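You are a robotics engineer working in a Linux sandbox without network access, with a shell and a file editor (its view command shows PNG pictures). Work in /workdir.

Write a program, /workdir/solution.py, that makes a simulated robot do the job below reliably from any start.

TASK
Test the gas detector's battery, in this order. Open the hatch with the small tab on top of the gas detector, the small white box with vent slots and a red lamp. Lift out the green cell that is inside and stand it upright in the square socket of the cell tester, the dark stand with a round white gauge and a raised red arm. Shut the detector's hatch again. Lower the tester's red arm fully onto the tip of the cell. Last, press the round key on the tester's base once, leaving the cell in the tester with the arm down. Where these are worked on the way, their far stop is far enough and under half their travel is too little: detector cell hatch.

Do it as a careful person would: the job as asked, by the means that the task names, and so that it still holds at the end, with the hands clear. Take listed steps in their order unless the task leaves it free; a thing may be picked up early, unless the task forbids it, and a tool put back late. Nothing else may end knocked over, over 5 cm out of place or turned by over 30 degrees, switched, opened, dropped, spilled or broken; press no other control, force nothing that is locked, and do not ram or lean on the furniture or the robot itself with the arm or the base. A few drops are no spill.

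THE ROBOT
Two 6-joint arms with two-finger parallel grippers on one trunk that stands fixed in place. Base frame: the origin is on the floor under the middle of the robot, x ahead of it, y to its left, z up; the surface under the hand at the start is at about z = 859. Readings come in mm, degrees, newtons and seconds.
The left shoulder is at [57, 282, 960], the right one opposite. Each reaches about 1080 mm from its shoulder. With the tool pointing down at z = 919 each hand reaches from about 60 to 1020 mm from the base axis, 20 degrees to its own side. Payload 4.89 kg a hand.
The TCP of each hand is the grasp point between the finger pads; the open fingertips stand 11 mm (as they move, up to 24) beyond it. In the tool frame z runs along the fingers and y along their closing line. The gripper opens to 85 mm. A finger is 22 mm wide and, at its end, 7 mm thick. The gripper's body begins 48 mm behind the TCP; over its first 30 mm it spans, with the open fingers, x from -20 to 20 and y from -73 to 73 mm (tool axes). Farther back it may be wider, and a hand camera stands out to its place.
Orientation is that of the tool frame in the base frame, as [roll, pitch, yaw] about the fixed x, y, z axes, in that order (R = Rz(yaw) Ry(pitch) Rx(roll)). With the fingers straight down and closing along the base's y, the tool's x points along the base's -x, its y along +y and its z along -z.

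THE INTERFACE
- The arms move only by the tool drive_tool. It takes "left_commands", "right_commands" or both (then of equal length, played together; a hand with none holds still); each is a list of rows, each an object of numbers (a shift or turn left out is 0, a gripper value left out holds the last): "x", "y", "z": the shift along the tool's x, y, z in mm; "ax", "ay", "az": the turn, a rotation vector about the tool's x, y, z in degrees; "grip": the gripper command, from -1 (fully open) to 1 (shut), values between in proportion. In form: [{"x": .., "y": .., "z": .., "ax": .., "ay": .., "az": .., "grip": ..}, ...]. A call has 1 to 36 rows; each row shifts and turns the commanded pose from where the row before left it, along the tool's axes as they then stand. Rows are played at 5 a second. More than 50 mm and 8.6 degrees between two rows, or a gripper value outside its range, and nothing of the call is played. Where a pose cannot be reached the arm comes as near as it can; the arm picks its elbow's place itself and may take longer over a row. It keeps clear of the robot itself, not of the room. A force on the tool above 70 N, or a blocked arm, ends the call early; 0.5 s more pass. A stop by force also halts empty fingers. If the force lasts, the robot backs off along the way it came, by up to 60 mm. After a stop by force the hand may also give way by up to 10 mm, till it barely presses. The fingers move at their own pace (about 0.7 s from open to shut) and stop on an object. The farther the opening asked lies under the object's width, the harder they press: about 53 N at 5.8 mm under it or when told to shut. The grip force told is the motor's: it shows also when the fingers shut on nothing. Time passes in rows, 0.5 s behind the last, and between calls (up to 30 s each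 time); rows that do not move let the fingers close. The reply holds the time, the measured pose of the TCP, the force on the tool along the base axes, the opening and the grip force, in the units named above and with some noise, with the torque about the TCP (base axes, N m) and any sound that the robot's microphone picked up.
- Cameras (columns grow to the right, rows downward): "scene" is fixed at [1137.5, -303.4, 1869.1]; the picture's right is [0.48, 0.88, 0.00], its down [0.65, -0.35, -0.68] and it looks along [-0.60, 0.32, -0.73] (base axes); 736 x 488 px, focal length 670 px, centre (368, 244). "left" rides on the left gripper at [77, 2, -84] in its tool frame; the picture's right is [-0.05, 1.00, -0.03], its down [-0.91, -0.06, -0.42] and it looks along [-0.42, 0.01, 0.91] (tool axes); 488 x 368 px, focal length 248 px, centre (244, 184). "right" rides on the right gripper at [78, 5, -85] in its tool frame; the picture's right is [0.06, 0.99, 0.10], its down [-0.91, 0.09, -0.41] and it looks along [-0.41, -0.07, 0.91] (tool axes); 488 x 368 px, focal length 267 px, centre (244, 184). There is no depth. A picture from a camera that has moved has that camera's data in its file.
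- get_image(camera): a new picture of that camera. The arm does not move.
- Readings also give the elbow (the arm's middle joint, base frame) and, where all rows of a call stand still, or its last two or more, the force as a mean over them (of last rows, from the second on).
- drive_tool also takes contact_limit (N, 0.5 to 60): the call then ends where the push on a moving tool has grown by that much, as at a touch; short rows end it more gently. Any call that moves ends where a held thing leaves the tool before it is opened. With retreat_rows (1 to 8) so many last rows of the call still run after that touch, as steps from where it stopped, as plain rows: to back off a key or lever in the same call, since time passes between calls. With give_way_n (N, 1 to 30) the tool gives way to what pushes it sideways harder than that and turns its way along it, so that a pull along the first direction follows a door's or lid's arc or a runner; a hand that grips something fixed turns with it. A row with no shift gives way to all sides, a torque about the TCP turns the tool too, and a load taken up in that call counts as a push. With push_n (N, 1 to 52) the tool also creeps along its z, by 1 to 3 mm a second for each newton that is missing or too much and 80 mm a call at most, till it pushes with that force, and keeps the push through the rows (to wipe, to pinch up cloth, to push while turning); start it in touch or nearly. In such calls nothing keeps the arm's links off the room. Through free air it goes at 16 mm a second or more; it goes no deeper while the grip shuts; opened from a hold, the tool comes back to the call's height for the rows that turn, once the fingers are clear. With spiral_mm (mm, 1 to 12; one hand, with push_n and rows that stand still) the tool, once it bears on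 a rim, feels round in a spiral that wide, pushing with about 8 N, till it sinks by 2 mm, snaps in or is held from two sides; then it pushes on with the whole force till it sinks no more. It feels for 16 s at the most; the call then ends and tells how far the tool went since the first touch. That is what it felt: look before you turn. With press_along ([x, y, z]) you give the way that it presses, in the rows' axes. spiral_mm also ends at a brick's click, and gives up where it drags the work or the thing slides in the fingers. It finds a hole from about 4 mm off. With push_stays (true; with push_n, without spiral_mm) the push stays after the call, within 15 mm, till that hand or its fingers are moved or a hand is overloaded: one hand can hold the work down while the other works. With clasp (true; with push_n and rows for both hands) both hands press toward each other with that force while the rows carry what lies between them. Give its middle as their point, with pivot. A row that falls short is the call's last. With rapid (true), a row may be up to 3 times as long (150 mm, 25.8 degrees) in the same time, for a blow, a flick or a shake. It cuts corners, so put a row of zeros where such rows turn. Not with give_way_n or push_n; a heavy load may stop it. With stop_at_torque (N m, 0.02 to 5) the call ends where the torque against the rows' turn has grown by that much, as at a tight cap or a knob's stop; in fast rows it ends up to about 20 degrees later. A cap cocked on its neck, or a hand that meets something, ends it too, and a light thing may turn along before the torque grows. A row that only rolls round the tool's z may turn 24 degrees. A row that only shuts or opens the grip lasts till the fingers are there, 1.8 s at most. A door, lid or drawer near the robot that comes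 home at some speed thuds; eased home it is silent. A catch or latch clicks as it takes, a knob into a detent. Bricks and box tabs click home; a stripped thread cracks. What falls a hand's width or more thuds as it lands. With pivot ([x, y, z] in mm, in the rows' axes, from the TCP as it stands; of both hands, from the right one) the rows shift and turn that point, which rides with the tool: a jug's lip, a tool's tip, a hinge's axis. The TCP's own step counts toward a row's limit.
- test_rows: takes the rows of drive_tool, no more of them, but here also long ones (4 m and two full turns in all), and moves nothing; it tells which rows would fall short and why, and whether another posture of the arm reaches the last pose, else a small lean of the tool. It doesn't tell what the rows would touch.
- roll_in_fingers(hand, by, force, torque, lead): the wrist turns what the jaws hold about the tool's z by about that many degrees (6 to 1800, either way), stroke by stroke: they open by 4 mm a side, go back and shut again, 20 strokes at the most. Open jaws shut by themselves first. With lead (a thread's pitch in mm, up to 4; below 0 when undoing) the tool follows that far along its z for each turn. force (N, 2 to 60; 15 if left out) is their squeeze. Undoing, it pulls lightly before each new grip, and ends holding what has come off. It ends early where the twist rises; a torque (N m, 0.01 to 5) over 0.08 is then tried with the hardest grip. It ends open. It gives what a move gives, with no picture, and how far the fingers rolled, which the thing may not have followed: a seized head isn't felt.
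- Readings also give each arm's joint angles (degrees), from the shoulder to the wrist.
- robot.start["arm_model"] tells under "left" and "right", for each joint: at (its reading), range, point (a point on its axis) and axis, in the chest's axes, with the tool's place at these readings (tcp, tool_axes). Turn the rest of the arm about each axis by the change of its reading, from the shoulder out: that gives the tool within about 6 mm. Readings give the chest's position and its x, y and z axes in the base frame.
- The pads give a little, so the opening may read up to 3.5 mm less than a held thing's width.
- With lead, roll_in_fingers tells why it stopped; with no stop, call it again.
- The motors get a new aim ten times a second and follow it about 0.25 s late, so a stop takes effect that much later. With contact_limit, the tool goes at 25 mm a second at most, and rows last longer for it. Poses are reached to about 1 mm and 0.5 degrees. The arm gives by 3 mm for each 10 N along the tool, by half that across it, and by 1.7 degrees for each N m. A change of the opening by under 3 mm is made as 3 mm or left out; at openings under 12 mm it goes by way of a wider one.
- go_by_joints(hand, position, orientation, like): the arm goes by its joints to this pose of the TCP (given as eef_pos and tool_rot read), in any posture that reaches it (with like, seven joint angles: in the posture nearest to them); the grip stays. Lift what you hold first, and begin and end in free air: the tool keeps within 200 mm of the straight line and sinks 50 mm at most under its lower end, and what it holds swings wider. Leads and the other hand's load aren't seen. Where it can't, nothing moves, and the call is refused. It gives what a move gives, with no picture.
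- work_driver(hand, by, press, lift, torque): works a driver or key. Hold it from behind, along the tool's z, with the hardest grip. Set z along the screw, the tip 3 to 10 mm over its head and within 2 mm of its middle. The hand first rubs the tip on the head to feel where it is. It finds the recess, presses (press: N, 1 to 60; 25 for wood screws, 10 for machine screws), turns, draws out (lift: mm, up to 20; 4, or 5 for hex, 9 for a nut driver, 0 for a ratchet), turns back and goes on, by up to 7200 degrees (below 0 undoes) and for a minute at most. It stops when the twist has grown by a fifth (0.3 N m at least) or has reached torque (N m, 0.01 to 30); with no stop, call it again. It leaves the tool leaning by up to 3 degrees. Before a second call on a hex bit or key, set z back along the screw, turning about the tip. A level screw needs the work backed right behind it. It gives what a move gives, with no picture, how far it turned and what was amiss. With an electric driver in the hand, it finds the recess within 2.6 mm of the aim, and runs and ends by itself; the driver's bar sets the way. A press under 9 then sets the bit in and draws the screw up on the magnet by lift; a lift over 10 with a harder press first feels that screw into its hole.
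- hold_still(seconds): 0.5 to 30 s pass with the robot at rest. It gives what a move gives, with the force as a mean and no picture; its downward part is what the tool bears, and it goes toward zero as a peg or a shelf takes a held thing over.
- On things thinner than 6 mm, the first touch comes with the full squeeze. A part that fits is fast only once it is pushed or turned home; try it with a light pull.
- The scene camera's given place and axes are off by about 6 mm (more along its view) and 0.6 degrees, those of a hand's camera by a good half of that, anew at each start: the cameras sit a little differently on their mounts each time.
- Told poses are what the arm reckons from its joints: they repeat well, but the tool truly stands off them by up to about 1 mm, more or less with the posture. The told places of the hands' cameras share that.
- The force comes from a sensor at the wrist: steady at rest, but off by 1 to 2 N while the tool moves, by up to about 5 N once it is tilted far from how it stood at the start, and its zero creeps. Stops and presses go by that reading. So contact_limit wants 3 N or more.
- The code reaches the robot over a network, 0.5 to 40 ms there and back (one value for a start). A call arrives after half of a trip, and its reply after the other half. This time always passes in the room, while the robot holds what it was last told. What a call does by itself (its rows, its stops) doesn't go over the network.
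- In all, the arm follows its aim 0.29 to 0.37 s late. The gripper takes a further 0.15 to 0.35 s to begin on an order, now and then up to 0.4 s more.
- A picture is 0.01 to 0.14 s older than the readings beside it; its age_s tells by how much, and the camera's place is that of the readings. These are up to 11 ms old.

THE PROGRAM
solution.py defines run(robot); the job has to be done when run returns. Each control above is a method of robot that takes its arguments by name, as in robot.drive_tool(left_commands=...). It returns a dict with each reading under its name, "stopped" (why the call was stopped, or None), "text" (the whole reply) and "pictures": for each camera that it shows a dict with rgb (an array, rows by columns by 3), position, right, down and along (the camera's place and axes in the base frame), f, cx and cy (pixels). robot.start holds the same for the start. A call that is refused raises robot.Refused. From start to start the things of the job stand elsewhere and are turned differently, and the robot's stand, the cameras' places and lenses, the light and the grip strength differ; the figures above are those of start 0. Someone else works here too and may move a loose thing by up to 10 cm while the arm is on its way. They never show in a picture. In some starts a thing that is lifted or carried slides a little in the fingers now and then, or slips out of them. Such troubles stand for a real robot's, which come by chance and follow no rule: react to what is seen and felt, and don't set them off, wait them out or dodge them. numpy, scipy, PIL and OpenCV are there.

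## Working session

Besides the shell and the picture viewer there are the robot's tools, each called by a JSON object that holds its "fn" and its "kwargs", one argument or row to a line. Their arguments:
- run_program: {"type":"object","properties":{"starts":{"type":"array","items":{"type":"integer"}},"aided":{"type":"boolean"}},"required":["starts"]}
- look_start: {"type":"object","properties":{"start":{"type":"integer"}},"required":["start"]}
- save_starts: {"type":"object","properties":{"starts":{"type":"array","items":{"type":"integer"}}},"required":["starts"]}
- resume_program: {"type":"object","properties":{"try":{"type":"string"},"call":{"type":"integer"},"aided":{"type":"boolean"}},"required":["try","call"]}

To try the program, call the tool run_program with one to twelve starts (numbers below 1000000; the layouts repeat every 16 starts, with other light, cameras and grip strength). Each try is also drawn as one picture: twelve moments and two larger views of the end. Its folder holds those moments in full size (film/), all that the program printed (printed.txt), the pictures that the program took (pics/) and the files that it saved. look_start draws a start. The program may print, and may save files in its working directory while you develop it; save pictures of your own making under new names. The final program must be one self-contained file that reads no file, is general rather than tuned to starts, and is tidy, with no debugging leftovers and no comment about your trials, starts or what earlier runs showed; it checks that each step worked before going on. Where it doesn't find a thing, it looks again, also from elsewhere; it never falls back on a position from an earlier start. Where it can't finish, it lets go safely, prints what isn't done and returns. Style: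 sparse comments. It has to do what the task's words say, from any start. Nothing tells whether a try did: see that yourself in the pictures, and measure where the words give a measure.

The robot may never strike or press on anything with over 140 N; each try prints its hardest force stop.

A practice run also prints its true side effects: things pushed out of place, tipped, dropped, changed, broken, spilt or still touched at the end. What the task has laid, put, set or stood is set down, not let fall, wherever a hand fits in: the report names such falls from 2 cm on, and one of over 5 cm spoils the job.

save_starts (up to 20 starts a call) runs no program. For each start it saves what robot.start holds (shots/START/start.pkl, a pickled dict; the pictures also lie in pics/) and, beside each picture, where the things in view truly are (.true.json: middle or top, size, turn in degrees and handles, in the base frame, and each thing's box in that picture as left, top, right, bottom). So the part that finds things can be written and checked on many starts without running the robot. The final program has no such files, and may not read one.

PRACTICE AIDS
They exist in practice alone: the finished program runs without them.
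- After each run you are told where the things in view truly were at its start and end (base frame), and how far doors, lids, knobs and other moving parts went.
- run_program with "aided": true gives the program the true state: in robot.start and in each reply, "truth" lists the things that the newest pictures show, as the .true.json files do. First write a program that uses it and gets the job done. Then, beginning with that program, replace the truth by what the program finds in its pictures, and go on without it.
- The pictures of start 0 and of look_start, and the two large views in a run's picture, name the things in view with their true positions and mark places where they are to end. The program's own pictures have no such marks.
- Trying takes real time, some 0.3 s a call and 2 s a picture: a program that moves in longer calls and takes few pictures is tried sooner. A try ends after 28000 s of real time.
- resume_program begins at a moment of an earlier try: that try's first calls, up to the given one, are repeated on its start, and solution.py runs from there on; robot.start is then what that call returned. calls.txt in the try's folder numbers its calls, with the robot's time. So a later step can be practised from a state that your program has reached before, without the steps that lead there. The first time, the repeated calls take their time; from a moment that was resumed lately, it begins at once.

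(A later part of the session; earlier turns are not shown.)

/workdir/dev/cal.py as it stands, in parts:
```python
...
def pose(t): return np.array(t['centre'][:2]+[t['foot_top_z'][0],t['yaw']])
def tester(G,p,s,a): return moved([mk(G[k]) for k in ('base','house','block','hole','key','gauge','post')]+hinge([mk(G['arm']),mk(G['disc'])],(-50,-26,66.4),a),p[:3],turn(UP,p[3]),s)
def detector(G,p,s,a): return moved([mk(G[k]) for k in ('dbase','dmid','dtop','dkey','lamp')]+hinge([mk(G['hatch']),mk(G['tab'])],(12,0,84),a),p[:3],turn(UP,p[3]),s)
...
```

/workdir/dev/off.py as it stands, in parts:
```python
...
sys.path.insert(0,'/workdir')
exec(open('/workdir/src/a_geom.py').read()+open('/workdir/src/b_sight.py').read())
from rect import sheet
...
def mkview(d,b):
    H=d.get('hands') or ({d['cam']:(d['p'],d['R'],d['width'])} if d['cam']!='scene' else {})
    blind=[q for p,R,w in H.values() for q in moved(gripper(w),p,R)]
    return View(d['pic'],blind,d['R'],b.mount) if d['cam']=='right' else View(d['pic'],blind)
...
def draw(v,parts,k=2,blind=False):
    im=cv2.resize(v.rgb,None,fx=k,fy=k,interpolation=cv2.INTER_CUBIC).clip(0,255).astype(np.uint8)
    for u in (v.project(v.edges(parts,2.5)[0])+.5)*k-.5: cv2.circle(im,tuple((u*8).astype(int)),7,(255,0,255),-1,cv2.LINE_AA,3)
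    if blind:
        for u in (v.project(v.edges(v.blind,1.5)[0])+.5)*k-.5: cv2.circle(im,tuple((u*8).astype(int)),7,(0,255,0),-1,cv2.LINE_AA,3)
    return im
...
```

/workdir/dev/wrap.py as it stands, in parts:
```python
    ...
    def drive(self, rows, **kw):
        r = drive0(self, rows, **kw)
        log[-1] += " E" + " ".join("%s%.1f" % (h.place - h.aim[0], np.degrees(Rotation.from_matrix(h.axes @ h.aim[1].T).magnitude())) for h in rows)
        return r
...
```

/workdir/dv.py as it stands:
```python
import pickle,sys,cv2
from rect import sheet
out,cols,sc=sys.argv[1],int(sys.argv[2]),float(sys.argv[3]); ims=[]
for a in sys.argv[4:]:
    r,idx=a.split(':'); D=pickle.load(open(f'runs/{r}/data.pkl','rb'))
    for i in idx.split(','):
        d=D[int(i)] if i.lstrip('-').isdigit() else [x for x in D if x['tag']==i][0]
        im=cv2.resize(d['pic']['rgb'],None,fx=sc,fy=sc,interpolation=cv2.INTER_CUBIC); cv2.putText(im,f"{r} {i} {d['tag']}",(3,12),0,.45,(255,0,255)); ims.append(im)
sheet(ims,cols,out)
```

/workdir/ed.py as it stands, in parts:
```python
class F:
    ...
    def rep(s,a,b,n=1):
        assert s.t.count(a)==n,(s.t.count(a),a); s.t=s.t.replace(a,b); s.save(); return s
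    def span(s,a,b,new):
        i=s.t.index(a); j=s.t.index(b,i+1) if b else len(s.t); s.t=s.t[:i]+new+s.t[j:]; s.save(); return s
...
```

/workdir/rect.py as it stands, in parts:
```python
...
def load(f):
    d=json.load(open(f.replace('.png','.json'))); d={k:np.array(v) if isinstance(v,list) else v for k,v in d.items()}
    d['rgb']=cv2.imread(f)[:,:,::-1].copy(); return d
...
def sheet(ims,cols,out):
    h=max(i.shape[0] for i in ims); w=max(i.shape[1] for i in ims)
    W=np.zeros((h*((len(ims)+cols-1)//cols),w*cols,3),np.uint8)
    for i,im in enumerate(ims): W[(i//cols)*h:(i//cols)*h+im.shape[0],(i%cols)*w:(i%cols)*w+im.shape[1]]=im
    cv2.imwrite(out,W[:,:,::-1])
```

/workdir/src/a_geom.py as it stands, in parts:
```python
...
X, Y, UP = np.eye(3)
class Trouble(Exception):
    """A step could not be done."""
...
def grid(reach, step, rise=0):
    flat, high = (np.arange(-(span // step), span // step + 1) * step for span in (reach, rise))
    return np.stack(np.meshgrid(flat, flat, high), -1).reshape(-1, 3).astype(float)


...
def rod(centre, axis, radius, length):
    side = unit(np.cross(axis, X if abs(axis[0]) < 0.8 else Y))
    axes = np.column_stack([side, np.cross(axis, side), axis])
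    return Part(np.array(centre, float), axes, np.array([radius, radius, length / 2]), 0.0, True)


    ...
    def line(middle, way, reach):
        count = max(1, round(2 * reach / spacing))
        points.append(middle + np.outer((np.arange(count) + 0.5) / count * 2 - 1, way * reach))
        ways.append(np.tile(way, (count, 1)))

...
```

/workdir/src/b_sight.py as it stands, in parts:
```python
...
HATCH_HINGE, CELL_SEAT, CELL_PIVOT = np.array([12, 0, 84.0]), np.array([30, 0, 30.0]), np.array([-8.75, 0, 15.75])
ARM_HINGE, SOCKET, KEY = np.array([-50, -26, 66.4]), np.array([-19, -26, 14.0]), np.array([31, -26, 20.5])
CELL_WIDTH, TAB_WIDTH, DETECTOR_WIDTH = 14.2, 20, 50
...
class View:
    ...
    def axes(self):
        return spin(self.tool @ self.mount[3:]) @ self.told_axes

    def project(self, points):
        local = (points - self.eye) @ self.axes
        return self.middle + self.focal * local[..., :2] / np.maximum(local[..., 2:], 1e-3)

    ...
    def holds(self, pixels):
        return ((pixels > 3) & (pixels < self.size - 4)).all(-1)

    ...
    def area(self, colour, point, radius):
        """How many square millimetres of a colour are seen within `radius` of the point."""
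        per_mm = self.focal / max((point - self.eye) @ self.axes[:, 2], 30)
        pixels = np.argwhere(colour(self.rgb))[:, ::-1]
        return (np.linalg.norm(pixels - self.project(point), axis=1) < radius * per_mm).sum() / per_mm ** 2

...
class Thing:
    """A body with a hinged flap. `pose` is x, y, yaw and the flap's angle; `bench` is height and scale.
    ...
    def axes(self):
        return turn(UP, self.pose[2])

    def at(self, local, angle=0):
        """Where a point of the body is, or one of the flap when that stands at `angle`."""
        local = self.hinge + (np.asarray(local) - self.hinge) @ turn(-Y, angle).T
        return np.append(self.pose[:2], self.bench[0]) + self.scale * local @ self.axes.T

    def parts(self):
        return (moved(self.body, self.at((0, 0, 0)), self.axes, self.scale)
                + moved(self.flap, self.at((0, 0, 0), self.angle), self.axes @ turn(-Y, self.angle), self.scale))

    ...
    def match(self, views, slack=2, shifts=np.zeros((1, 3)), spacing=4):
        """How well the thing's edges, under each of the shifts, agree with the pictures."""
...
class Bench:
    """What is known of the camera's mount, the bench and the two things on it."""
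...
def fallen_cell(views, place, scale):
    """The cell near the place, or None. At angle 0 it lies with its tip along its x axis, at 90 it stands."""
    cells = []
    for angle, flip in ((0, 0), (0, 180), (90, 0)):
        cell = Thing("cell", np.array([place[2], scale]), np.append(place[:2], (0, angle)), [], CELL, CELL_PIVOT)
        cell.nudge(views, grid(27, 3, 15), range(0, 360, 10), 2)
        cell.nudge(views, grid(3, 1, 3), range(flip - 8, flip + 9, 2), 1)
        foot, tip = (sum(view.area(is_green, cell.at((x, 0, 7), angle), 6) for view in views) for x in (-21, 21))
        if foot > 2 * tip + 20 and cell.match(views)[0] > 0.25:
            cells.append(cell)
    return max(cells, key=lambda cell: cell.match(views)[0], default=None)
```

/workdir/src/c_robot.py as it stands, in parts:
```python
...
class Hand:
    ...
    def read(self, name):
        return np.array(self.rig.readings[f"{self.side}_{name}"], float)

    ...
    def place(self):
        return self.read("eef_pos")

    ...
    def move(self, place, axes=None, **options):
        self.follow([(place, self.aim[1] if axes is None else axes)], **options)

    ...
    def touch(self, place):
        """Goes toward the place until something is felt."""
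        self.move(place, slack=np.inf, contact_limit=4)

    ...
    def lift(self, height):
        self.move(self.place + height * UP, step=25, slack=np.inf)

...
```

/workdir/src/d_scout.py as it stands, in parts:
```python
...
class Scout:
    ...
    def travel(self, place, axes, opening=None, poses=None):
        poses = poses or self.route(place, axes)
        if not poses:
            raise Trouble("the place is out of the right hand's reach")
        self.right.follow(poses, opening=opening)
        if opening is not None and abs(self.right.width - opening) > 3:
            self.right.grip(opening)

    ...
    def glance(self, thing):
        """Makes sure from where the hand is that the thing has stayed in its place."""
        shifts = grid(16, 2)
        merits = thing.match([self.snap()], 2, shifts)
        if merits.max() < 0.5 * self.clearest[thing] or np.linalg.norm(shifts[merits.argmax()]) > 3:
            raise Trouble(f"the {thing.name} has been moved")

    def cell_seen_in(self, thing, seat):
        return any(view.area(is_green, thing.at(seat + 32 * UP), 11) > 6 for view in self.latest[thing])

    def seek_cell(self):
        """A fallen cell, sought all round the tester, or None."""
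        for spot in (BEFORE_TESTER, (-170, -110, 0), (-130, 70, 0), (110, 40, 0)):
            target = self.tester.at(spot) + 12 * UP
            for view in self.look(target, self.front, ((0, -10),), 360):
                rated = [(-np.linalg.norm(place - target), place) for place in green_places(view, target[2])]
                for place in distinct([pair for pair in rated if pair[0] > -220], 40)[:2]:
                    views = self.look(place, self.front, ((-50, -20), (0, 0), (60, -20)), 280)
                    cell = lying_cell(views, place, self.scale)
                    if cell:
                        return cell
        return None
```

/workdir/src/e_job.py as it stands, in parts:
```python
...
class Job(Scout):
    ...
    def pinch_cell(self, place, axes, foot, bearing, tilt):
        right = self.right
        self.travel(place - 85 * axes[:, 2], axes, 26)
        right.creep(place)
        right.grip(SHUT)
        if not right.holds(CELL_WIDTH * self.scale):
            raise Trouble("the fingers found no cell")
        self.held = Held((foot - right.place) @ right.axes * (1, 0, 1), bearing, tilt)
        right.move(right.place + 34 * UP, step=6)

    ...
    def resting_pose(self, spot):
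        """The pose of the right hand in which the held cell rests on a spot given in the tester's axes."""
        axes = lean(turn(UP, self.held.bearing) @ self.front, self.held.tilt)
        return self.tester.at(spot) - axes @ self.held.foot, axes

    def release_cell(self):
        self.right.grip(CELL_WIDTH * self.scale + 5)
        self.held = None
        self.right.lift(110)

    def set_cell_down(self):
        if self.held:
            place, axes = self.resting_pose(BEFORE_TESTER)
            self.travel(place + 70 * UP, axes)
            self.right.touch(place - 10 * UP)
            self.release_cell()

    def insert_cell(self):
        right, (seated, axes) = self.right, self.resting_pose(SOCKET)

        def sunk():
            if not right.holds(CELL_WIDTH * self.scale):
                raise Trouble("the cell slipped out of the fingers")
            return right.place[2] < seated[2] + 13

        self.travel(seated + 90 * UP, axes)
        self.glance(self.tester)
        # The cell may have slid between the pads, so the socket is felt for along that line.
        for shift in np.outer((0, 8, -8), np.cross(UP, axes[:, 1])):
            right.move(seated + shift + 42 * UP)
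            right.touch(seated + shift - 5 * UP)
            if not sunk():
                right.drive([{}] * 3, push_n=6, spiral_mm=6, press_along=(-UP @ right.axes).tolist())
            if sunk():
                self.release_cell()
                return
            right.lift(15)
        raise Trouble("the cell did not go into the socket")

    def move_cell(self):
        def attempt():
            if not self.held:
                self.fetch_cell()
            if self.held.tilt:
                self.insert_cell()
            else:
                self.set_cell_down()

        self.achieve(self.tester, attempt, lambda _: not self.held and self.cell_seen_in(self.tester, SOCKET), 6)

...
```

{"fn": "run_program", "kwargs": {
  "starts": [200,202,204,135],
  "aided": true
}}

```text
start 200: the program crashed; ended at 172 s after 136 calls; force stops 0; side effects: detector is still touched; cell1 was dropped, not set down; picture: runs/028_start200/film.png
truly, at the start (base frame, mm): detector cell hatch middle [394.0, 16.0, 829.0], turned to -0.0 degrees (shut 0.0, open 130.0); tester bay top [425.0, -124.0, 772.0], turned -97.0 degrees; tester contact arm middle [430.0, -86.0, 844.0], turned to 112.4 degrees (shut 0.0, open 120.0); cell test key middle [419.0, -171.0, 775.0], slid to -0.0 (shut 0.0, open 3.0); door key card middle [586.0, -457.0, 758.0], turned -85.0 degrees; door key card middle [525.0, -459.0, 758.0], turned -89.0 degrees; ink pad middle [587.0, 105.0, 763.0], turned -84.0 degrees; door key card middle [650.0, -455.0, 758.0], turned -87.0 degrees; wrapped lavender soap middle [590.0, -555.0, 766.0], turned -85.0 degrees; wrapped lavender soap middle [531.0, -557.0, 766.0], turned 94.0 degrees; card write key middle [777.0,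 -454.0, 794.0], slid to -0.0 (shut 0.0, open 3.0); detector test key middle [398.0, 73.0, 841.0], slid to -0.0 (shut 0.0, open 3.0); guest shower gel bottle middle [583.0, -615.0, 794.0], turned -85.0 degrees; guest shower gel bottle middle [534.0, -616.0, 794.0], turned -88.0 degrees; cleaned stamp middle [505.0, 18.0, 790.0], turned -91.0 degrees; dental kit box middle [650.0, -609.0, 767.0], turned -88.0 degrees
truly, at the end (base frame, mm): detector cell hatch middle [395.0, 48.0, 862.0], turned to 130.0 degrees (shut 0.0, open 130.0); rechargeable cell middle [370.0, -68.0, 765.0], turned 61.0 degrees; tester bay top [424.0, -123.0, 771.0], turned -98.0 degrees; tester contact arm middle [429.0, -83.0, 842.0], turned to 115.8 degrees (shut 0.0, open 120.0); cell test key middle [417.0, -169.0, 775.0], slid to -0.0 (shut 0.0, open 3.0); gas detector middle [395.0, 50.0, 798.0], turned -94.0 degrees; cleaned stamp middle [505.0, 18.0, 790.0], turned -91.0 degrees; cell tester middle [445.0, -144.0, 803.0], turned -98.0 degrees; ink pad middle [587.0, 105.0, 763.0], turned -84.0 degrees; changeover card middle [538.0, -88.0, 758.0], turned -84.0 degrees; shampoo drawer middle [437.0, -72.0, 622.0], slid to 0.0 (shut 0.0, open 356.0); soaps drawer middle [427.0, -73.0, 433.0], slid to 0.0 (shut 0.0, open 356.0)
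truly, parts that move: detector cell hatch turns from 0 (shut) to 130 (open) degrees: -0 at the start, -0 to 130 on the way, 130 at the end; tester contact arm turns from 0 (shut) to 120 (open) degrees: 112.4 at the start, 112.4 to 115.8 on the way, 115.8 at the end; cell test key slides from 0 (shut) to 3 (open) mm: -0 at the start, -0 to -0 on the way, -0 at the end; card write key slides from 0 (shut) to 3 (open) mm: -0 at the start, -0 to -0 on the way, -0 at the end; detector test key slides from 0 (shut) to 3 (open) mm: -0 at the start, -0 to -0 on the way, -0 at the end; shampoo drawer slides from 0 (shut) to 356 (open) mm: 0 at the start, 0 to 0 on the way, 0 at the end; charger contact bar turns from 0 (shut) to 110 (open) degrees: -0 at the start, -0 to -0 on the way, -0 at the end; soaps drawer slides from 0 (shut) to 356 (open) mm: 0 at the start, 0 to 0 on the way, 0 at the end
fault ('drop', 0.6)
Looking again: the cell slipped out of the fingers.
Traceback (most recent call last):
  File "solution.py", line 1177, in run
    _run(robot)
    ~~~~^^^^^^^
  File "solution.py", line 1088, in run
    step()
    ~~~~^^
  File "solution.py", line 1037, in move_cell
    self.achieve(self.tester, attempt, lambda _: not self.held and self.cell_seen_in(self.tester, SOCKET), 6)
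    ~~~~~~~~~~~~^^^^^^^^^^^^^^^^^^^^^^^^^^^^^^^^^^^^^^^^^^^^^^^^^^^^^^^^^^^^^^^^^^^^^^^^^^^^^^^^^^^^^^^^^^^^^
  File "solution.py", line 763, in achieve
    felt = attempt()
  File "solution.py", line 1031, in attempt
    self.fetch_cell()
    ~~~~~~~~~~~~~~~^^
  File "solution.py", line 983, in fetch_cell
    fallen = None if self.cell_seen_in(self.detector, CELL_SEAT) else self.seek_cell()
                                                                      ~~~~~~~~~~~~~~^^
  File "solution.py", line 740, in seek_cell
    cell = lying_cell(views, place, self.scale)
           ^^^^^^^^^^
NameError: name 'lying_cell' is not defined

start 202: the program ran to its end; ended at 275 s after 228 calls; force stops 0; side effects: none; picture: runs/028_start202/film.png
truly, at the start (base frame, mm): detector cell hatch middle [445.0, 78.0, 861.0], turned to -0.0 degrees (shut 0.0, open 130.0); tester bay top [489.0, -79.0, 804.0], turned -74.0 degrees; tester contact arm middle [478.0, -40.0, 874.0], turned to 120.0 degrees (shut 0.0, open 120.0); cell test key middle [502.0, -124.0, 807.0], slid to -0.0 (shut 0.0, open 3.0); ink pad middle [656.0, 164.0, 796.0], turned -81.0 degrees; detector test key middle [458.0, 134.0, 873.0], slid to -0.0 (shut 0.0, open 3.0); cell tester middle [517.0, -90.0, 835.0], turned -74.0 degrees; cleaned stamp middle [574.0, 73.0, 822.0], turned -88.0 degrees; gas detector middle [453.0, 114.0, 830.0], turned -103.0 degrees; changeover card middle [606.0, -23.0, 791.0], turned -80.0 degrees; door key card middle [623.0, -396.0, 791.0], turned -85.0 degrees; door key card middle [684.0, -390.0, 791.0], turned -82.0 degrees
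truly, at the end (base frame, mm): detector cell hatch middle [444.0, 76.0, 861.0], turned to -0.0 degrees (shut 0.0, open 130.0); rechargeable cell middle [477.0, -86.0, 833.0], turned -60.0 degrees; tester bay top [489.0, -79.0, 804.0], turned -74.0 degrees; tester contact arm middle [488.0, -74.0, 854.0], turned to -0.0 degrees (shut 0.0, open 120.0); cell test key middle [502.0, -125.0, 807.0], slid to -0.0 (shut 0.0, open 3.0); cell tester middle [517.0, -90.0, 835.0], turned -74.0 degrees; detector test key middle [457.0, 132.0, 873.0], slid to -0.0 (shut 0.0, open 3.0); changeover card middle [606.0, -23.0, 791.0], turned -80.0 degrees; gas detector middle [452.0, 112.0, 830.0], turned -103.0 degrees; cleaned stamp middle [574.0, 73.0, 822.0], turned -88.0 degrees; door key card middle [623.0, -396.0, 791.0], turned -85.0 degrees; ink pad middle [656.0, 164.0, 796.0], turned -81.0 degrees; door key card middle [684.0, -390.0, 791.0], turned -82.0 degrees
truly, parts that move: detector cell hatch turns from 0 (shut) to 130 (open) degrees: -0 at the start, -0 to 130 on the way, -0 at the end; tester contact arm turns from 0 (shut) to 120 (open) degrees: 120 at the start, -0 to 120 on the way, -0 at the end; cell test key slides from 0 (shut) to 3 (open) mm: -0 at the start, -0 to 2.8 on the way, -0 at the end; detector test key slides from 0 (shut) to 3 (open) mm: -0 at the start, -0 to -0 on the way, -0 at the end; charger contact bar turns from 0 (shut) to 110 (open) degrees: -0 at the start, -0 to -0 on the way, -0 at the end
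fault ('drop', 0.1)
Looking again: the cell slipped out of the fingers.
The cell has been tested.

start 204: the program crashed; ended at 166 s after 133 calls; force stops 0; side effects: detector is still touched; cell1 was dropped, not set down; picture: runs/028_start204/film.png
truly, at the start (base frame, mm): detector cell hatch middle [436.0, 82.0, 949.0], turned to -0.0 degrees (shut 0.0, open 130.0); tester bay top [427.0, -71.0, 890.0], turned -83.0 degrees; tester contact arm middle [422.0, -31.0, 963.0], turned to 115.4 degrees (shut 0.0, open 120.0); cell test key middle [432.0, -118.0, 894.0], slid to -0.0 (shut 0.0, open 3.0); cell tester middle [453.0, -86.0, 923.0], turned -83.0 degrees; detector test key middle [450.0, 139.0, 961.0], slid to -0.0 (shut 0.0, open 3.0); changeover card middle [565.0, -20.0, 877.0], turned -87.0 degrees; door key card middle [534.0, -411.0, 878.0], turned -93.0 degrees; door key card middle [597.0, -414.0, 878.0], turned -89.0 degrees; gas detector middle [445.0, 118.0, 917.0], turned -104.0 degrees; door key card middle [659.0, -416.0, 878.0], turned -91.0 degrees; charger contact bar middle [827.0, -171.0, 944.0], turned to -0.0 degrees (shut 0.0, open 110.0); cleaned stamp middle [546.0, 84.0, 910.0], turned -95.0 degrees; ink pad middle [633.0, 169.0, 883.0], turned -88.0 degrees; wrapped lavender soap middle [593.0, -515.0, 901.0], turned -89.0 degrees; cell charger middle [830.0, -171.0, 896.0], turned -90.0 degrees
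truly, at the end (base frame, mm): detector cell hatch middle [444.0, 114.0, 983.0], turned to 130.0 degrees (shut 0.0, open 130.0); rechargeable cell middle [438.0, 16.0, 884.0], turned 13.0 degrees; tester bay top [427.0, -71.0, 890.0], turned -83.0 degrees; tester contact arm middle [422.0, -31.0, 963.0], turned to 115.4 degrees (shut 0.0, open 120.0); cell test key middle [432.0, -118.0, 894.0], slid to -0.0 (shut 0.0, open 3.0); gas detector middle [444.0, 116.0, 917.0], turned -104.0 degrees; detector test key middle [450.0, 136.0, 961.0], slid to -0.0 (shut 0.0, open 3.0); cleaned stamp middle [546.0, 84.0, 910.0], turned -95.0 degrees; ink pad middle [633.0, 169.0, 883.0], turned -88.0 degrees; cell tester middle [453.0, -86.0, 923.0], turned -83.0 degrees; changeover card middle [565.0, -20.0, 877.0], turned -87.0 degrees
truly, parts that move: detector cell hatch turns from 0 (shut) to 130 (open) degrees: -0 at the start, -0 to 130 on the way, 130 at the end; tester contact arm turns from 0 (shut) to 120 (open) degrees: 115.4 at the start, 115.4 to 115.4 on the way, 115.4 at the end; cell test key slides from 0 (shut) to 3 (open) mm: -0 at the start, -0 to -0 on the way, -0 at the end; detector test key slides from 0 (shut) to 3 (open) mm: -0 at the start, -0 to -0 on the way, -0 at the end; charger contact bar turns from 0 (shut) to 110 (open) degrees: -0 at the start, -0 to -0 on the way, -0 at the end; card write key slides from 0 (shut) to 3 (open) mm: -0 at the start, -0 to -0 on the way, -0 at the end; shampoo drawer slides from 0 (shut) to 354 (open) mm: 0 at the start, 0 to 0 on the way, 0 at the end; soaps drawer slides from 0 (shut) to 354 (open) mm: 0 at the start, 0 to 0 on the way, 0 at the end
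fault ('drop', 0)
Looking again: the cell slipped out of the fingers.
Traceback (most recent call last):
  File "solution.py", line 1177, in run
    _run(robot)
    ~~~~^^^^^^^
  File "solution.py", line 1088, in run
    step()
    ~~~~^^
  File "solution.py", line 1037, in move_cell
    self.achieve(self.tester, attempt, lambda _: not self.held and self.cell_seen_in(self.tester, SOCKET), 6)
    ~~~~~~~~~~~~^^^^^^^^^^^^^^^^^^^^^^^^^^^^^^^^^^^^^^^^^^^^^^^^^^^^^^^^^^^^^^^^^^^^^^^^^^^^^^^^^^^^^^^^^^^^^
  File "solution.py", line 763, in achieve
    felt = attempt()
  File "solution.py", line 1031, in attempt
    self.fetch_cell()
    ~~~~~~~~~~~~~~~^^
  File "solution.py", line 983, in fetch_cell
    fallen = None if self.cell_seen_in(self.detector, CELL_SEAT) else self.seek_cell()
                                                                      ~~~~~~~~~~~~~~^^
  File "solution.py", line 740, in seek_cell
    cell = lying_cell(views, place, self.scale)
           ^^^^^^^^^^
NameError: name 'lying_cell' is not defined

start 135: the program crashed; ended at 199 s after 184 calls; force stops 0; side effects: detector is still touched; picture: runs/028_start135/film.png
truly, at the start (base frame, mm): detector cell hatch middle [779.0, 101.0, 1051.0], turned to -0.0 degrees (shut 0.0, open 130.0); tester bay top [756.0, -61.0, 988.0], turned -100.0 degrees; tester contact arm middle [764.0, -17.0, 1065.0], turned to 120.0 degrees (shut 0.0, open 120.0); cell test key middle [747.0, -113.0, 992.0], slid to -0.0 (shut 0.0, open 3.0); cell tester middle [779.0, -85.0, 1023.0], turned -100.0 degrees; detector test key middle [786.0, 164.0, 1065.0], slid to -0.0 (shut 0.0, open 3.0)
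truly, at the end (base frame, mm): detector cell hatch middle [742.0, 133.0, 1088.0], turned to 130.0 degrees (shut 0.0, open 130.0); rechargeable cell middle [680.0, 6.0, 981.0], turned -122.0 degrees; tester bay top [756.0, -61.0, 988.0], turned -100.0 degrees; tester contact arm middle [764.0, -17.0, 1065.0], turned to 120.0 degrees (shut 0.0, open 120.0); cell test key middle [747.0, -113.0, 992.0], slid to -0.0 (shut 0.0, open 3.0); gas detector middle [742.0, 134.0, 1017.0], turned -97.0 degrees; cleaned stamp middle [890.0, 75.0, 1009.0], turned -99.0 degrees; cell tester middle [779.0, -85.0, 1023.0], turned -100.0 degrees; ink pad middle [994.0, 157.0, 979.0], turned -92.0 degrees; changeover card middle [904.0, -35.0, 974.0], turned -91.0 degrees; shampoo drawer middle [802.0, -13.0, 802.0], slid to 0.0 (shut 0.0, open 399.0)
truly, parts that move: detector cell hatch turns from 0 (shut) to 130 (open) degrees: -0 at the start, -0 to 130 on the way, 130 at the end; tester contact arm turns from 0 (shut) to 120 (open) degrees: 120 at the start, 120 to 120 on the way, 120 at the end; cell test key slides from 0 (shut) to 3 (open) mm: -0 at the start, -0 to -0 on the way, -0 at the end; detector test key slides from 0 (shut) to 3 (open) mm: -0 at the start, -0 to -0 on the way, -0 at the end; shampoo drawer slides from 0 (shut) to 399 (open) mm: 0 at the start, 0 to 0 on the way, 0 at the end
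fault ('drop', 0.4)
Looking again: the cell slipped out of the fingers.
Traceback (most recent call last):
  File "solution.py", line 1177, in run
    _run(robot)
    ~~~~^^^^^^^
  File "solution.py", line 1088, in run
    step()
    ~~~~^^
  File "solution.py", line 1037, in move_cell
    self.achieve(self.tester, attempt, lambda _: not self.held and self.cell_seen_in(self.tester, SOCKET), 6)
    ~~~~~~~~~~~~^^^^^^^^^^^^^^^^^^^^^^^^^^^^^^^^^^^^^^^^^^^^^^^^^^^^^^^^^^^^^^^^^^^^^^^^^^^^^^^^^^^^^^^^^^^^^
  File "solution.py", line 763, in achieve
    felt = attempt()
  File "solution.py", line 1031, in attempt
    self.fetch_cell()
    ~~~~~~~~~~~~~~~^^
  File "solution.py", line 983, in fetch_cell
    fallen = None if self.cell_seen_in(self.detector, CELL_SEAT) else self.seek_cell()
                                                                      ~~~~~~~~~~~~~~^^
  File "solution.py", line 740, in seek_cell
    cell = lying_cell(views, place, self.scale)
           ^^^^^^^^^^
NameError: name 'lying_cell' is not defined
```

```bash
cd /workdir && sed -i 's/cell = lying_cell(/cell = fallen_cell(/' src/d_scout.py && ./lg 028_start202 | grep -E "pic|area" | sed -n 15,32p | tr '\n' ';'; cat > dev/t7.py <<'EOF'
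exec(open('/workdir/dev/off.py').read())
ims=[]
HEAD=[rod((0,0,31.5),UP,7.1,11),rod((0,0,43),UP,6.6,12)]
for f in sorted(glob.glob('runs/02[345]_*/data.pkl'))+['runs/028_start202/data.pkl']:
    D=pickle.load(open(f,'rb')); b=Bench()
    tags=[d['tag'] for d in D]
    try:
        i=[k for k,t in enumerate(tags) if t.startswith('move_cell/track')][0]
        j=[k for k,t in enumerate(tags) if t.startswith('open_hatch')][-2]
        m=[k for k,t in enumerate(tags) if t.startswith('shut_hatch')][0]
    except IndexError: continue
    b.state[:]=D[i+2]['state']; s=b.level[1]
    def A(k,p,show=False):
        V=[mkview(D[q],b) for q in (k,k+1)]
        c=Thing('c',np.array([p[2],s]),np.r_[p[:2],0,0],HEAD)
        if show and ('202' in f or '141' in f):
            for v in V: ims.append(cv2.getRectSubPix(draw(v,c.parts(),3),(240,240),tuple(map(float,v.project(p+35*UP)*3))))
        return round(c.match(V,1,grid(1.5,.5,1),2).max(),2),[round(max(v.area(is_green,p+h*s*UP,r) for v in V)) for h,r in((32,11),(49,5))],[round(v.area(is_green,p+30*s*UP,30)-v.area(is_green,p+30*s*UP,13)) for v in V]
    print(f[5:-9],'socket',*A(i,b.tester.at(SOCKET),1),'empty',A(5,b.tester.at(SOCKET))[0],'bay',*A(j,b.detector.at(CELL_SEAT),1),'empty',A(m,b.detector.at(CELL_SEAT))[0])
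sheet(ims,4,'pics/a.png')
EOF
python dev/t7.py
```

```text
   pic 14 open_hatch/open_hatch/track/look;   pic 15 open_hatch/open_hatch/track/look;   pic 16 open_hatch/open_hatch/track/look;   pic 17 open_hatch/open_hatch/track/look;   pic 18 move_cell/fetch_cell/track/look;   pic 19 move_cell/fetch_cell/track/look;   area  -> 46.97 (0.0s);   pic 20 move_cell/insert_cell/insert_cell/glance;   pic 21 move_cell/insert_cell;   pic 22 move_cell/track/look;   pic 23 move_cell/track/look;   area  -> 0.0 (0.0s);   area  -> 0.0 (0.0s);   pic 24 move_cell/fetch_cell/track/look;   pic 25 move_cell/fetch_cell/track/look;   area  -> 59.65 (0.0s);   pic 26 move_cell/insert_cell/insert_cell/glance;   pic 27 move_cell/insert_cell;023_start129 socket 0.36 [99, 0] [0, 0] empty 0.21 bay 0.28 [64, 0] [0, 0] empty 0.13
023_start130 socket 0.34 [108, 0] [0, 0] empty 0.22 bay 0.24 [65, 0] [0, 0] empty 0.15
023_start131 socket 0.35 [80, 0] [0, 0] empty 0.2 bay 0.33 [53, 0] [0, 0] empty 0.14
023_start132 socket 0.39 [79, 0] [0, 0] empty 0.23 bay 0.3 [39, 0] [0, 0] empty 0.12
023_start133 socket 0.35 [88, 0] [0, 0] empty 0.24 bay 0.28 [38, 0] [0, 0] empty 0.17
023_start134 socket 0.34 [111, 0] [0, 0] empty 0.2 bay 0.27 [69, 0] [0, 0] empty 0.15
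023_start135 socket 0.36 [81, 0] [0, 0] empty 0.17 bay 0.28 [79, 0] [0, 0] empty 0.13
023_start136 socket 0.34 [78, 0] [0, 0] empty 0.18 bay 0.27 [40, 0] [0, 0] empty 0.12
023_start137 socket 0.38 [101, 0] [0, 0] empty 0.18 bay 0.23 [60, 0] [0, 0] empty 0.14
023_start140 socket 0.32 [92, 0] [0, 0] empty 0.22 bay 0.25 [52, 0] [0, 0] empty 0.15
023_start141 socket 0.34 [62, 0] [0, 0] empty 0.12 bay 0.23 [25, 0] [0, 0] empty 0.12
023_start143 socket 0.39 [85, 0] [0, 0] empty 0.15 bay 0.27 [59, 0] [0, 0] empty 0.1
024_start135 socket 0.34 [87, 0] [0, 0] empty 0.18 bay 0.26 [61, 0] [0, 0] empty 0.16
024_start143 socket 0.34 [84, 0] [0, 0] empty 0.14 bay 0.28 [60, 0] [0, 0] empty 0.11
024_start15 socket 0.36 [81, 0] [0, 0] empty 0.17 bay 0.3 [63, 0] [0, 0] empty 0.12
025_start200 socket 0.36 [89, 0] [0, 0] empty 0.15 bay 0.28 [49, 0] [0, 0] empty 0.11
025_start201 socket 0.37 [55, 0] [0, 0] empty 0.18 bay 0.29 [33, 0] [0, 0] empty 0.13
025_start202 socket 0.37 [74, 0] [0, 0] empty 0.16 bay 0.25 [46, 0] [0, 0] empty 0.14
025_start203 socket 0.37 [100, 0] [0, 0] empty 0.19 bay 0.26 [56, 0] [0, 0] empty 0.2
025_start204 socket 0.36 [71, 0] [0, 0] empty 0.16 bay 0.25 [43, 0] [0, 0] empty 0.15
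025_start205 socket 0.34 [75, 0] [0, 0] empty 0.26 bay 0.23 [23, 0] [0, 0] empty 0.17
028_start202 socket 0.13 [0, 0] [0, 0] empty 0.13 bay 0.25 [48, 0] [0, 0] empty 0.12
```

View /workdir/pics/a.png

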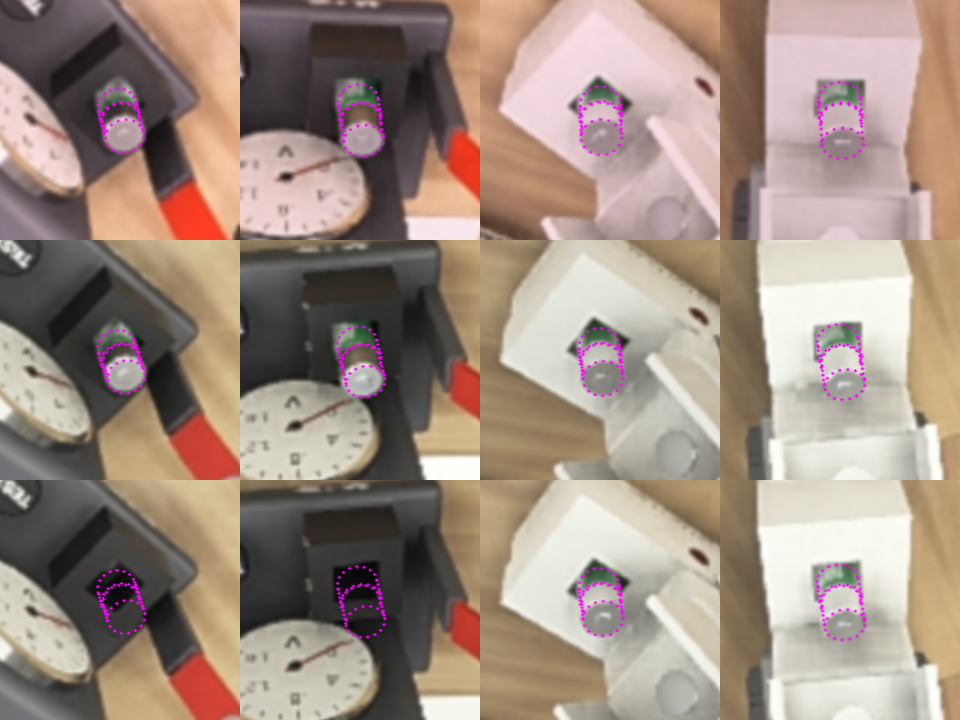

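```bash
cd /workdir && python dv.py pics/a.png 3 1 028_start202:24,25,26,27,28,29; ./lg 028_start202 | grep -E "insert_cell|pinch" | tail -14 | cut -c1-200
```

```text
144.0 move_cell/insert_cell/insert_cell  R p[479.4 -85.1 896.6] F[0.8 0.8 0.2] w0.0 g30.3 |   E[-0.3 -0.9 -1. ]0.3
146.8 move_cell/insert_cell/insert_cell {cl4} R p[479.7 -85.2 851.9] F[0.7 1.0 0.0] w0.0 g30.0 |  TOUCH E[0. 0. 0.]0.0
   pic 21 move_cell/insert_cell
159.4 move_cell/fetch_cell/take_standing_cell/pinch_cell/travel  R p[437.0 45.4 949.7] F[0.9 0.0 0.3] w25.8 g0.1 |   E[ 0.5  0.4 -0.7]0.5
163.5 move_cell/fetch_cell/take_standing_cell/pinch_cell {cl5} R p[444.2 75.9 870.9] F[0.0 0.4 0.1] w25.8 g0.1 |   E[ 0.5 -0.2 -0.7]0.5
165.0 move_cell/fetch_cell/take_standing_cell/pinch_cell  R p[444.1 75.9 870.9] F[0.7 1.1 0.9] w13.3 g38.9 |   E[ 0.4 -0.2 -0.7]0.4
166.8 move_cell/fetch_cell/take_standing_cell/pinch_cell  R p[445.1 76.0 905.0] F[0.6 0.6 -0.1] w13.3 g38.8 |   E[1.  0.1 0.1]0.4
170.8 move_cell/insert_cell/insert_cell/travel  R p[481.2 -83.4 945.6] F[1.4 0.5 0.0] w13.3 g39.3 |   E[ 0.4  0.4 -0.1]0.3
   pic 26 move_cell/insert_cell/insert_cell/glance
172.0 move_cell/insert_cell/insert_cell  R p[481.3 -83.2 897.4] F[0.2 0.7 0.2] w13.3 g38.5 |   E[ 0.5  0.6 -0.3]0.3
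174.7 move_cell/insert_cell/insert_cell {cl4} R p[482.1 -83.5 854.2] F[0.0 1.2 0.4] w13.3 g38.9 |  TOUCH E[0. 0. 0.]0.0
175.9 move_cell/insert_cell/insert_cell/release_cell  R p[480.7 -83.4 854.4] F[0.0 0.8 0.7] w17.9 g0.0 |   E[-1.4  0.1  0.2]0.0
177.6 move_cell/insert_cell/insert_cell/release_cell  R p[479.7 -84.7 965.3] F[0.0 0.7 -0.9] w17.9 g0.1 |   E[-1.  -1.3  0.9]0.0
   pic 27 move_cell/insert_cell
```

View /workdir/pics/a.png

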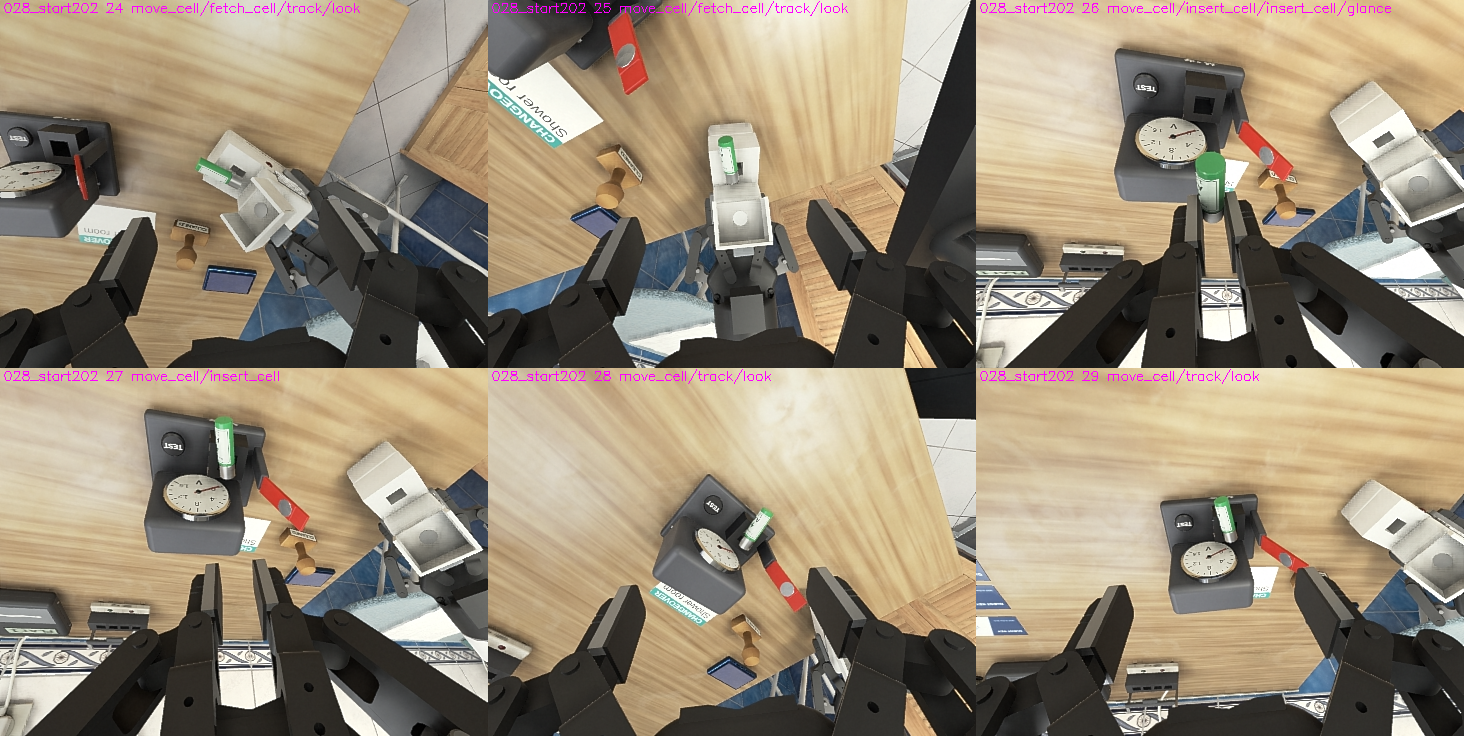

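```bash
cd /workdir && python - <<'EOF'
from ed import F
f=F('d_scout.py')
f.span('    def cell_seen_in(','    def seek_cell(','''    def cell_stands_in(self, thing, seat):
        """Whether the latest pictures show green just over the seat and none beside it."""
        close, wide = (sum(view.area(is_green, thing.at(seat + 30 * UP), radius) for view in self.latest[thing])
                       for radius in (13, 24))
        return close > 8 and wide < 1.2 * close + 3

''')
f.rep('target = self.tester.at(spot) + 12 * UP','target = self.tester.at(spot) + 27 * UP')
F('b_sight.py').rep('grid(27, 3, 15)','grid(30, 3, 33)')
f=F('e_job.py')
f.rep('cell_seen_in','cell_stands_in',2)
f.span('    def insert_cell(','    def move_cell(','''    def check_grip(self):
        if not self.right.holds(CELL_WIDTH * self.scale):
            raise Trouble("the cell is not between the fingers")

    def insert_cell(self):
        right, (seated, axes) = self.right, self.resting_pose(SOCKET)

        def sunk():
            self.check_grip()
            return right.place[2] < seated[2] + 13

        self.travel(seated + 90 * UP, axes)
        self.check_grip()
        self.glance(self.tester)
        # The cell may have slid between the pads, so the socket is felt for along that line.
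        for shift in np.outer((0, 8, -8), np.cross(UP, axes[:, 1])):
            right.move(seated + shift + 42 * UP)
            right.touch(seated + shift - 5 * UP)
            if not sunk():
                right.drive([{}] * 3, push_n=6, spiral_mm=6, press_along=(-UP @ right.axes).tolist())
            if sunk():
                self.release_cell()
                return
            right.lift(15)
        self.set_cell_down()
        raise Trouble("the cell did not go into the socket")

''')
f.rep('''        if not right.holds(CELL_WIDTH * self.scale):
            raise Trouble("the fingers found no cell")
''','''        self.check_grip()
''')
f.rep('self.cell_stands_in(self.tester, SOCKET), 6)','self.cell_stands_in(self.tester, SOCKET), 7)')
EOF
./build.sh dev/fault.py dev/wrap.py; cat > dev/t8.py <<'EOF'
exec(open('/workdir/dev/off.py').read())
import json
for r in ('026_start200','026_start201','026_start203','026_start204','028_start200','028_start204','028_start135'):
    D=pickle.load(open(f'runs/{r}/data.pkl','rb')); b=Bench(); b.state[:]=D[-1]['state']
    T=D[-1]['truth']['rechargeable cell']; c=np.array(T['centre'])
    views=[mkview(d,b) for d in D[-3:]]
    t=time.time()
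    cell=fallen_cell(views,np.r_[c[:2]+(10,-14),b.level[0]+27],b.level[1])
    print(r,cell and (cell.at((0,0,7),cell.angle)-c,cell.pose[2:],cell.match(views)*100),T['yaw'],time.time()-t)
EOF
python dev/t8.py
```

```text
1187 solution.py
unused globals {'sys', 'os'}
unused methods [] unread attrs set()
long [1106]
026_start200 (array([ 0., -1., -5.]), array([126.,   0.]), array([45.3])) 34.0 6.635520696640015
026_start201 (array([-1. ,  0. ,  0.4]), array([10.,  0.]), array([46.8])) -81.0 5.941849708557129
026_start203 (array([-2.,  1.,  1.]), array([262.,   0.]), array([43.1])) -7.0 6.399357318878174
026_start204 (array([ 0. ,  0. , -3.8]), array([202.,   0.]), array([47.])) 114.0 5.950333595275879
028_start200 (array([ 1. ,  0. , -2.9]), array([154.,   0.]), array([46.1])) 61.0 6.263405084609985
028_start204 (array([ 0. ,  1. , -1.8]), array([284.,   0.]), array([45.1])) 13.0 6.381964445114136
028_start135 (array([ 0. , -2. , -1.8]), array([146.,   0.]), array([44.1])) -122.0 7.576241731643677
```

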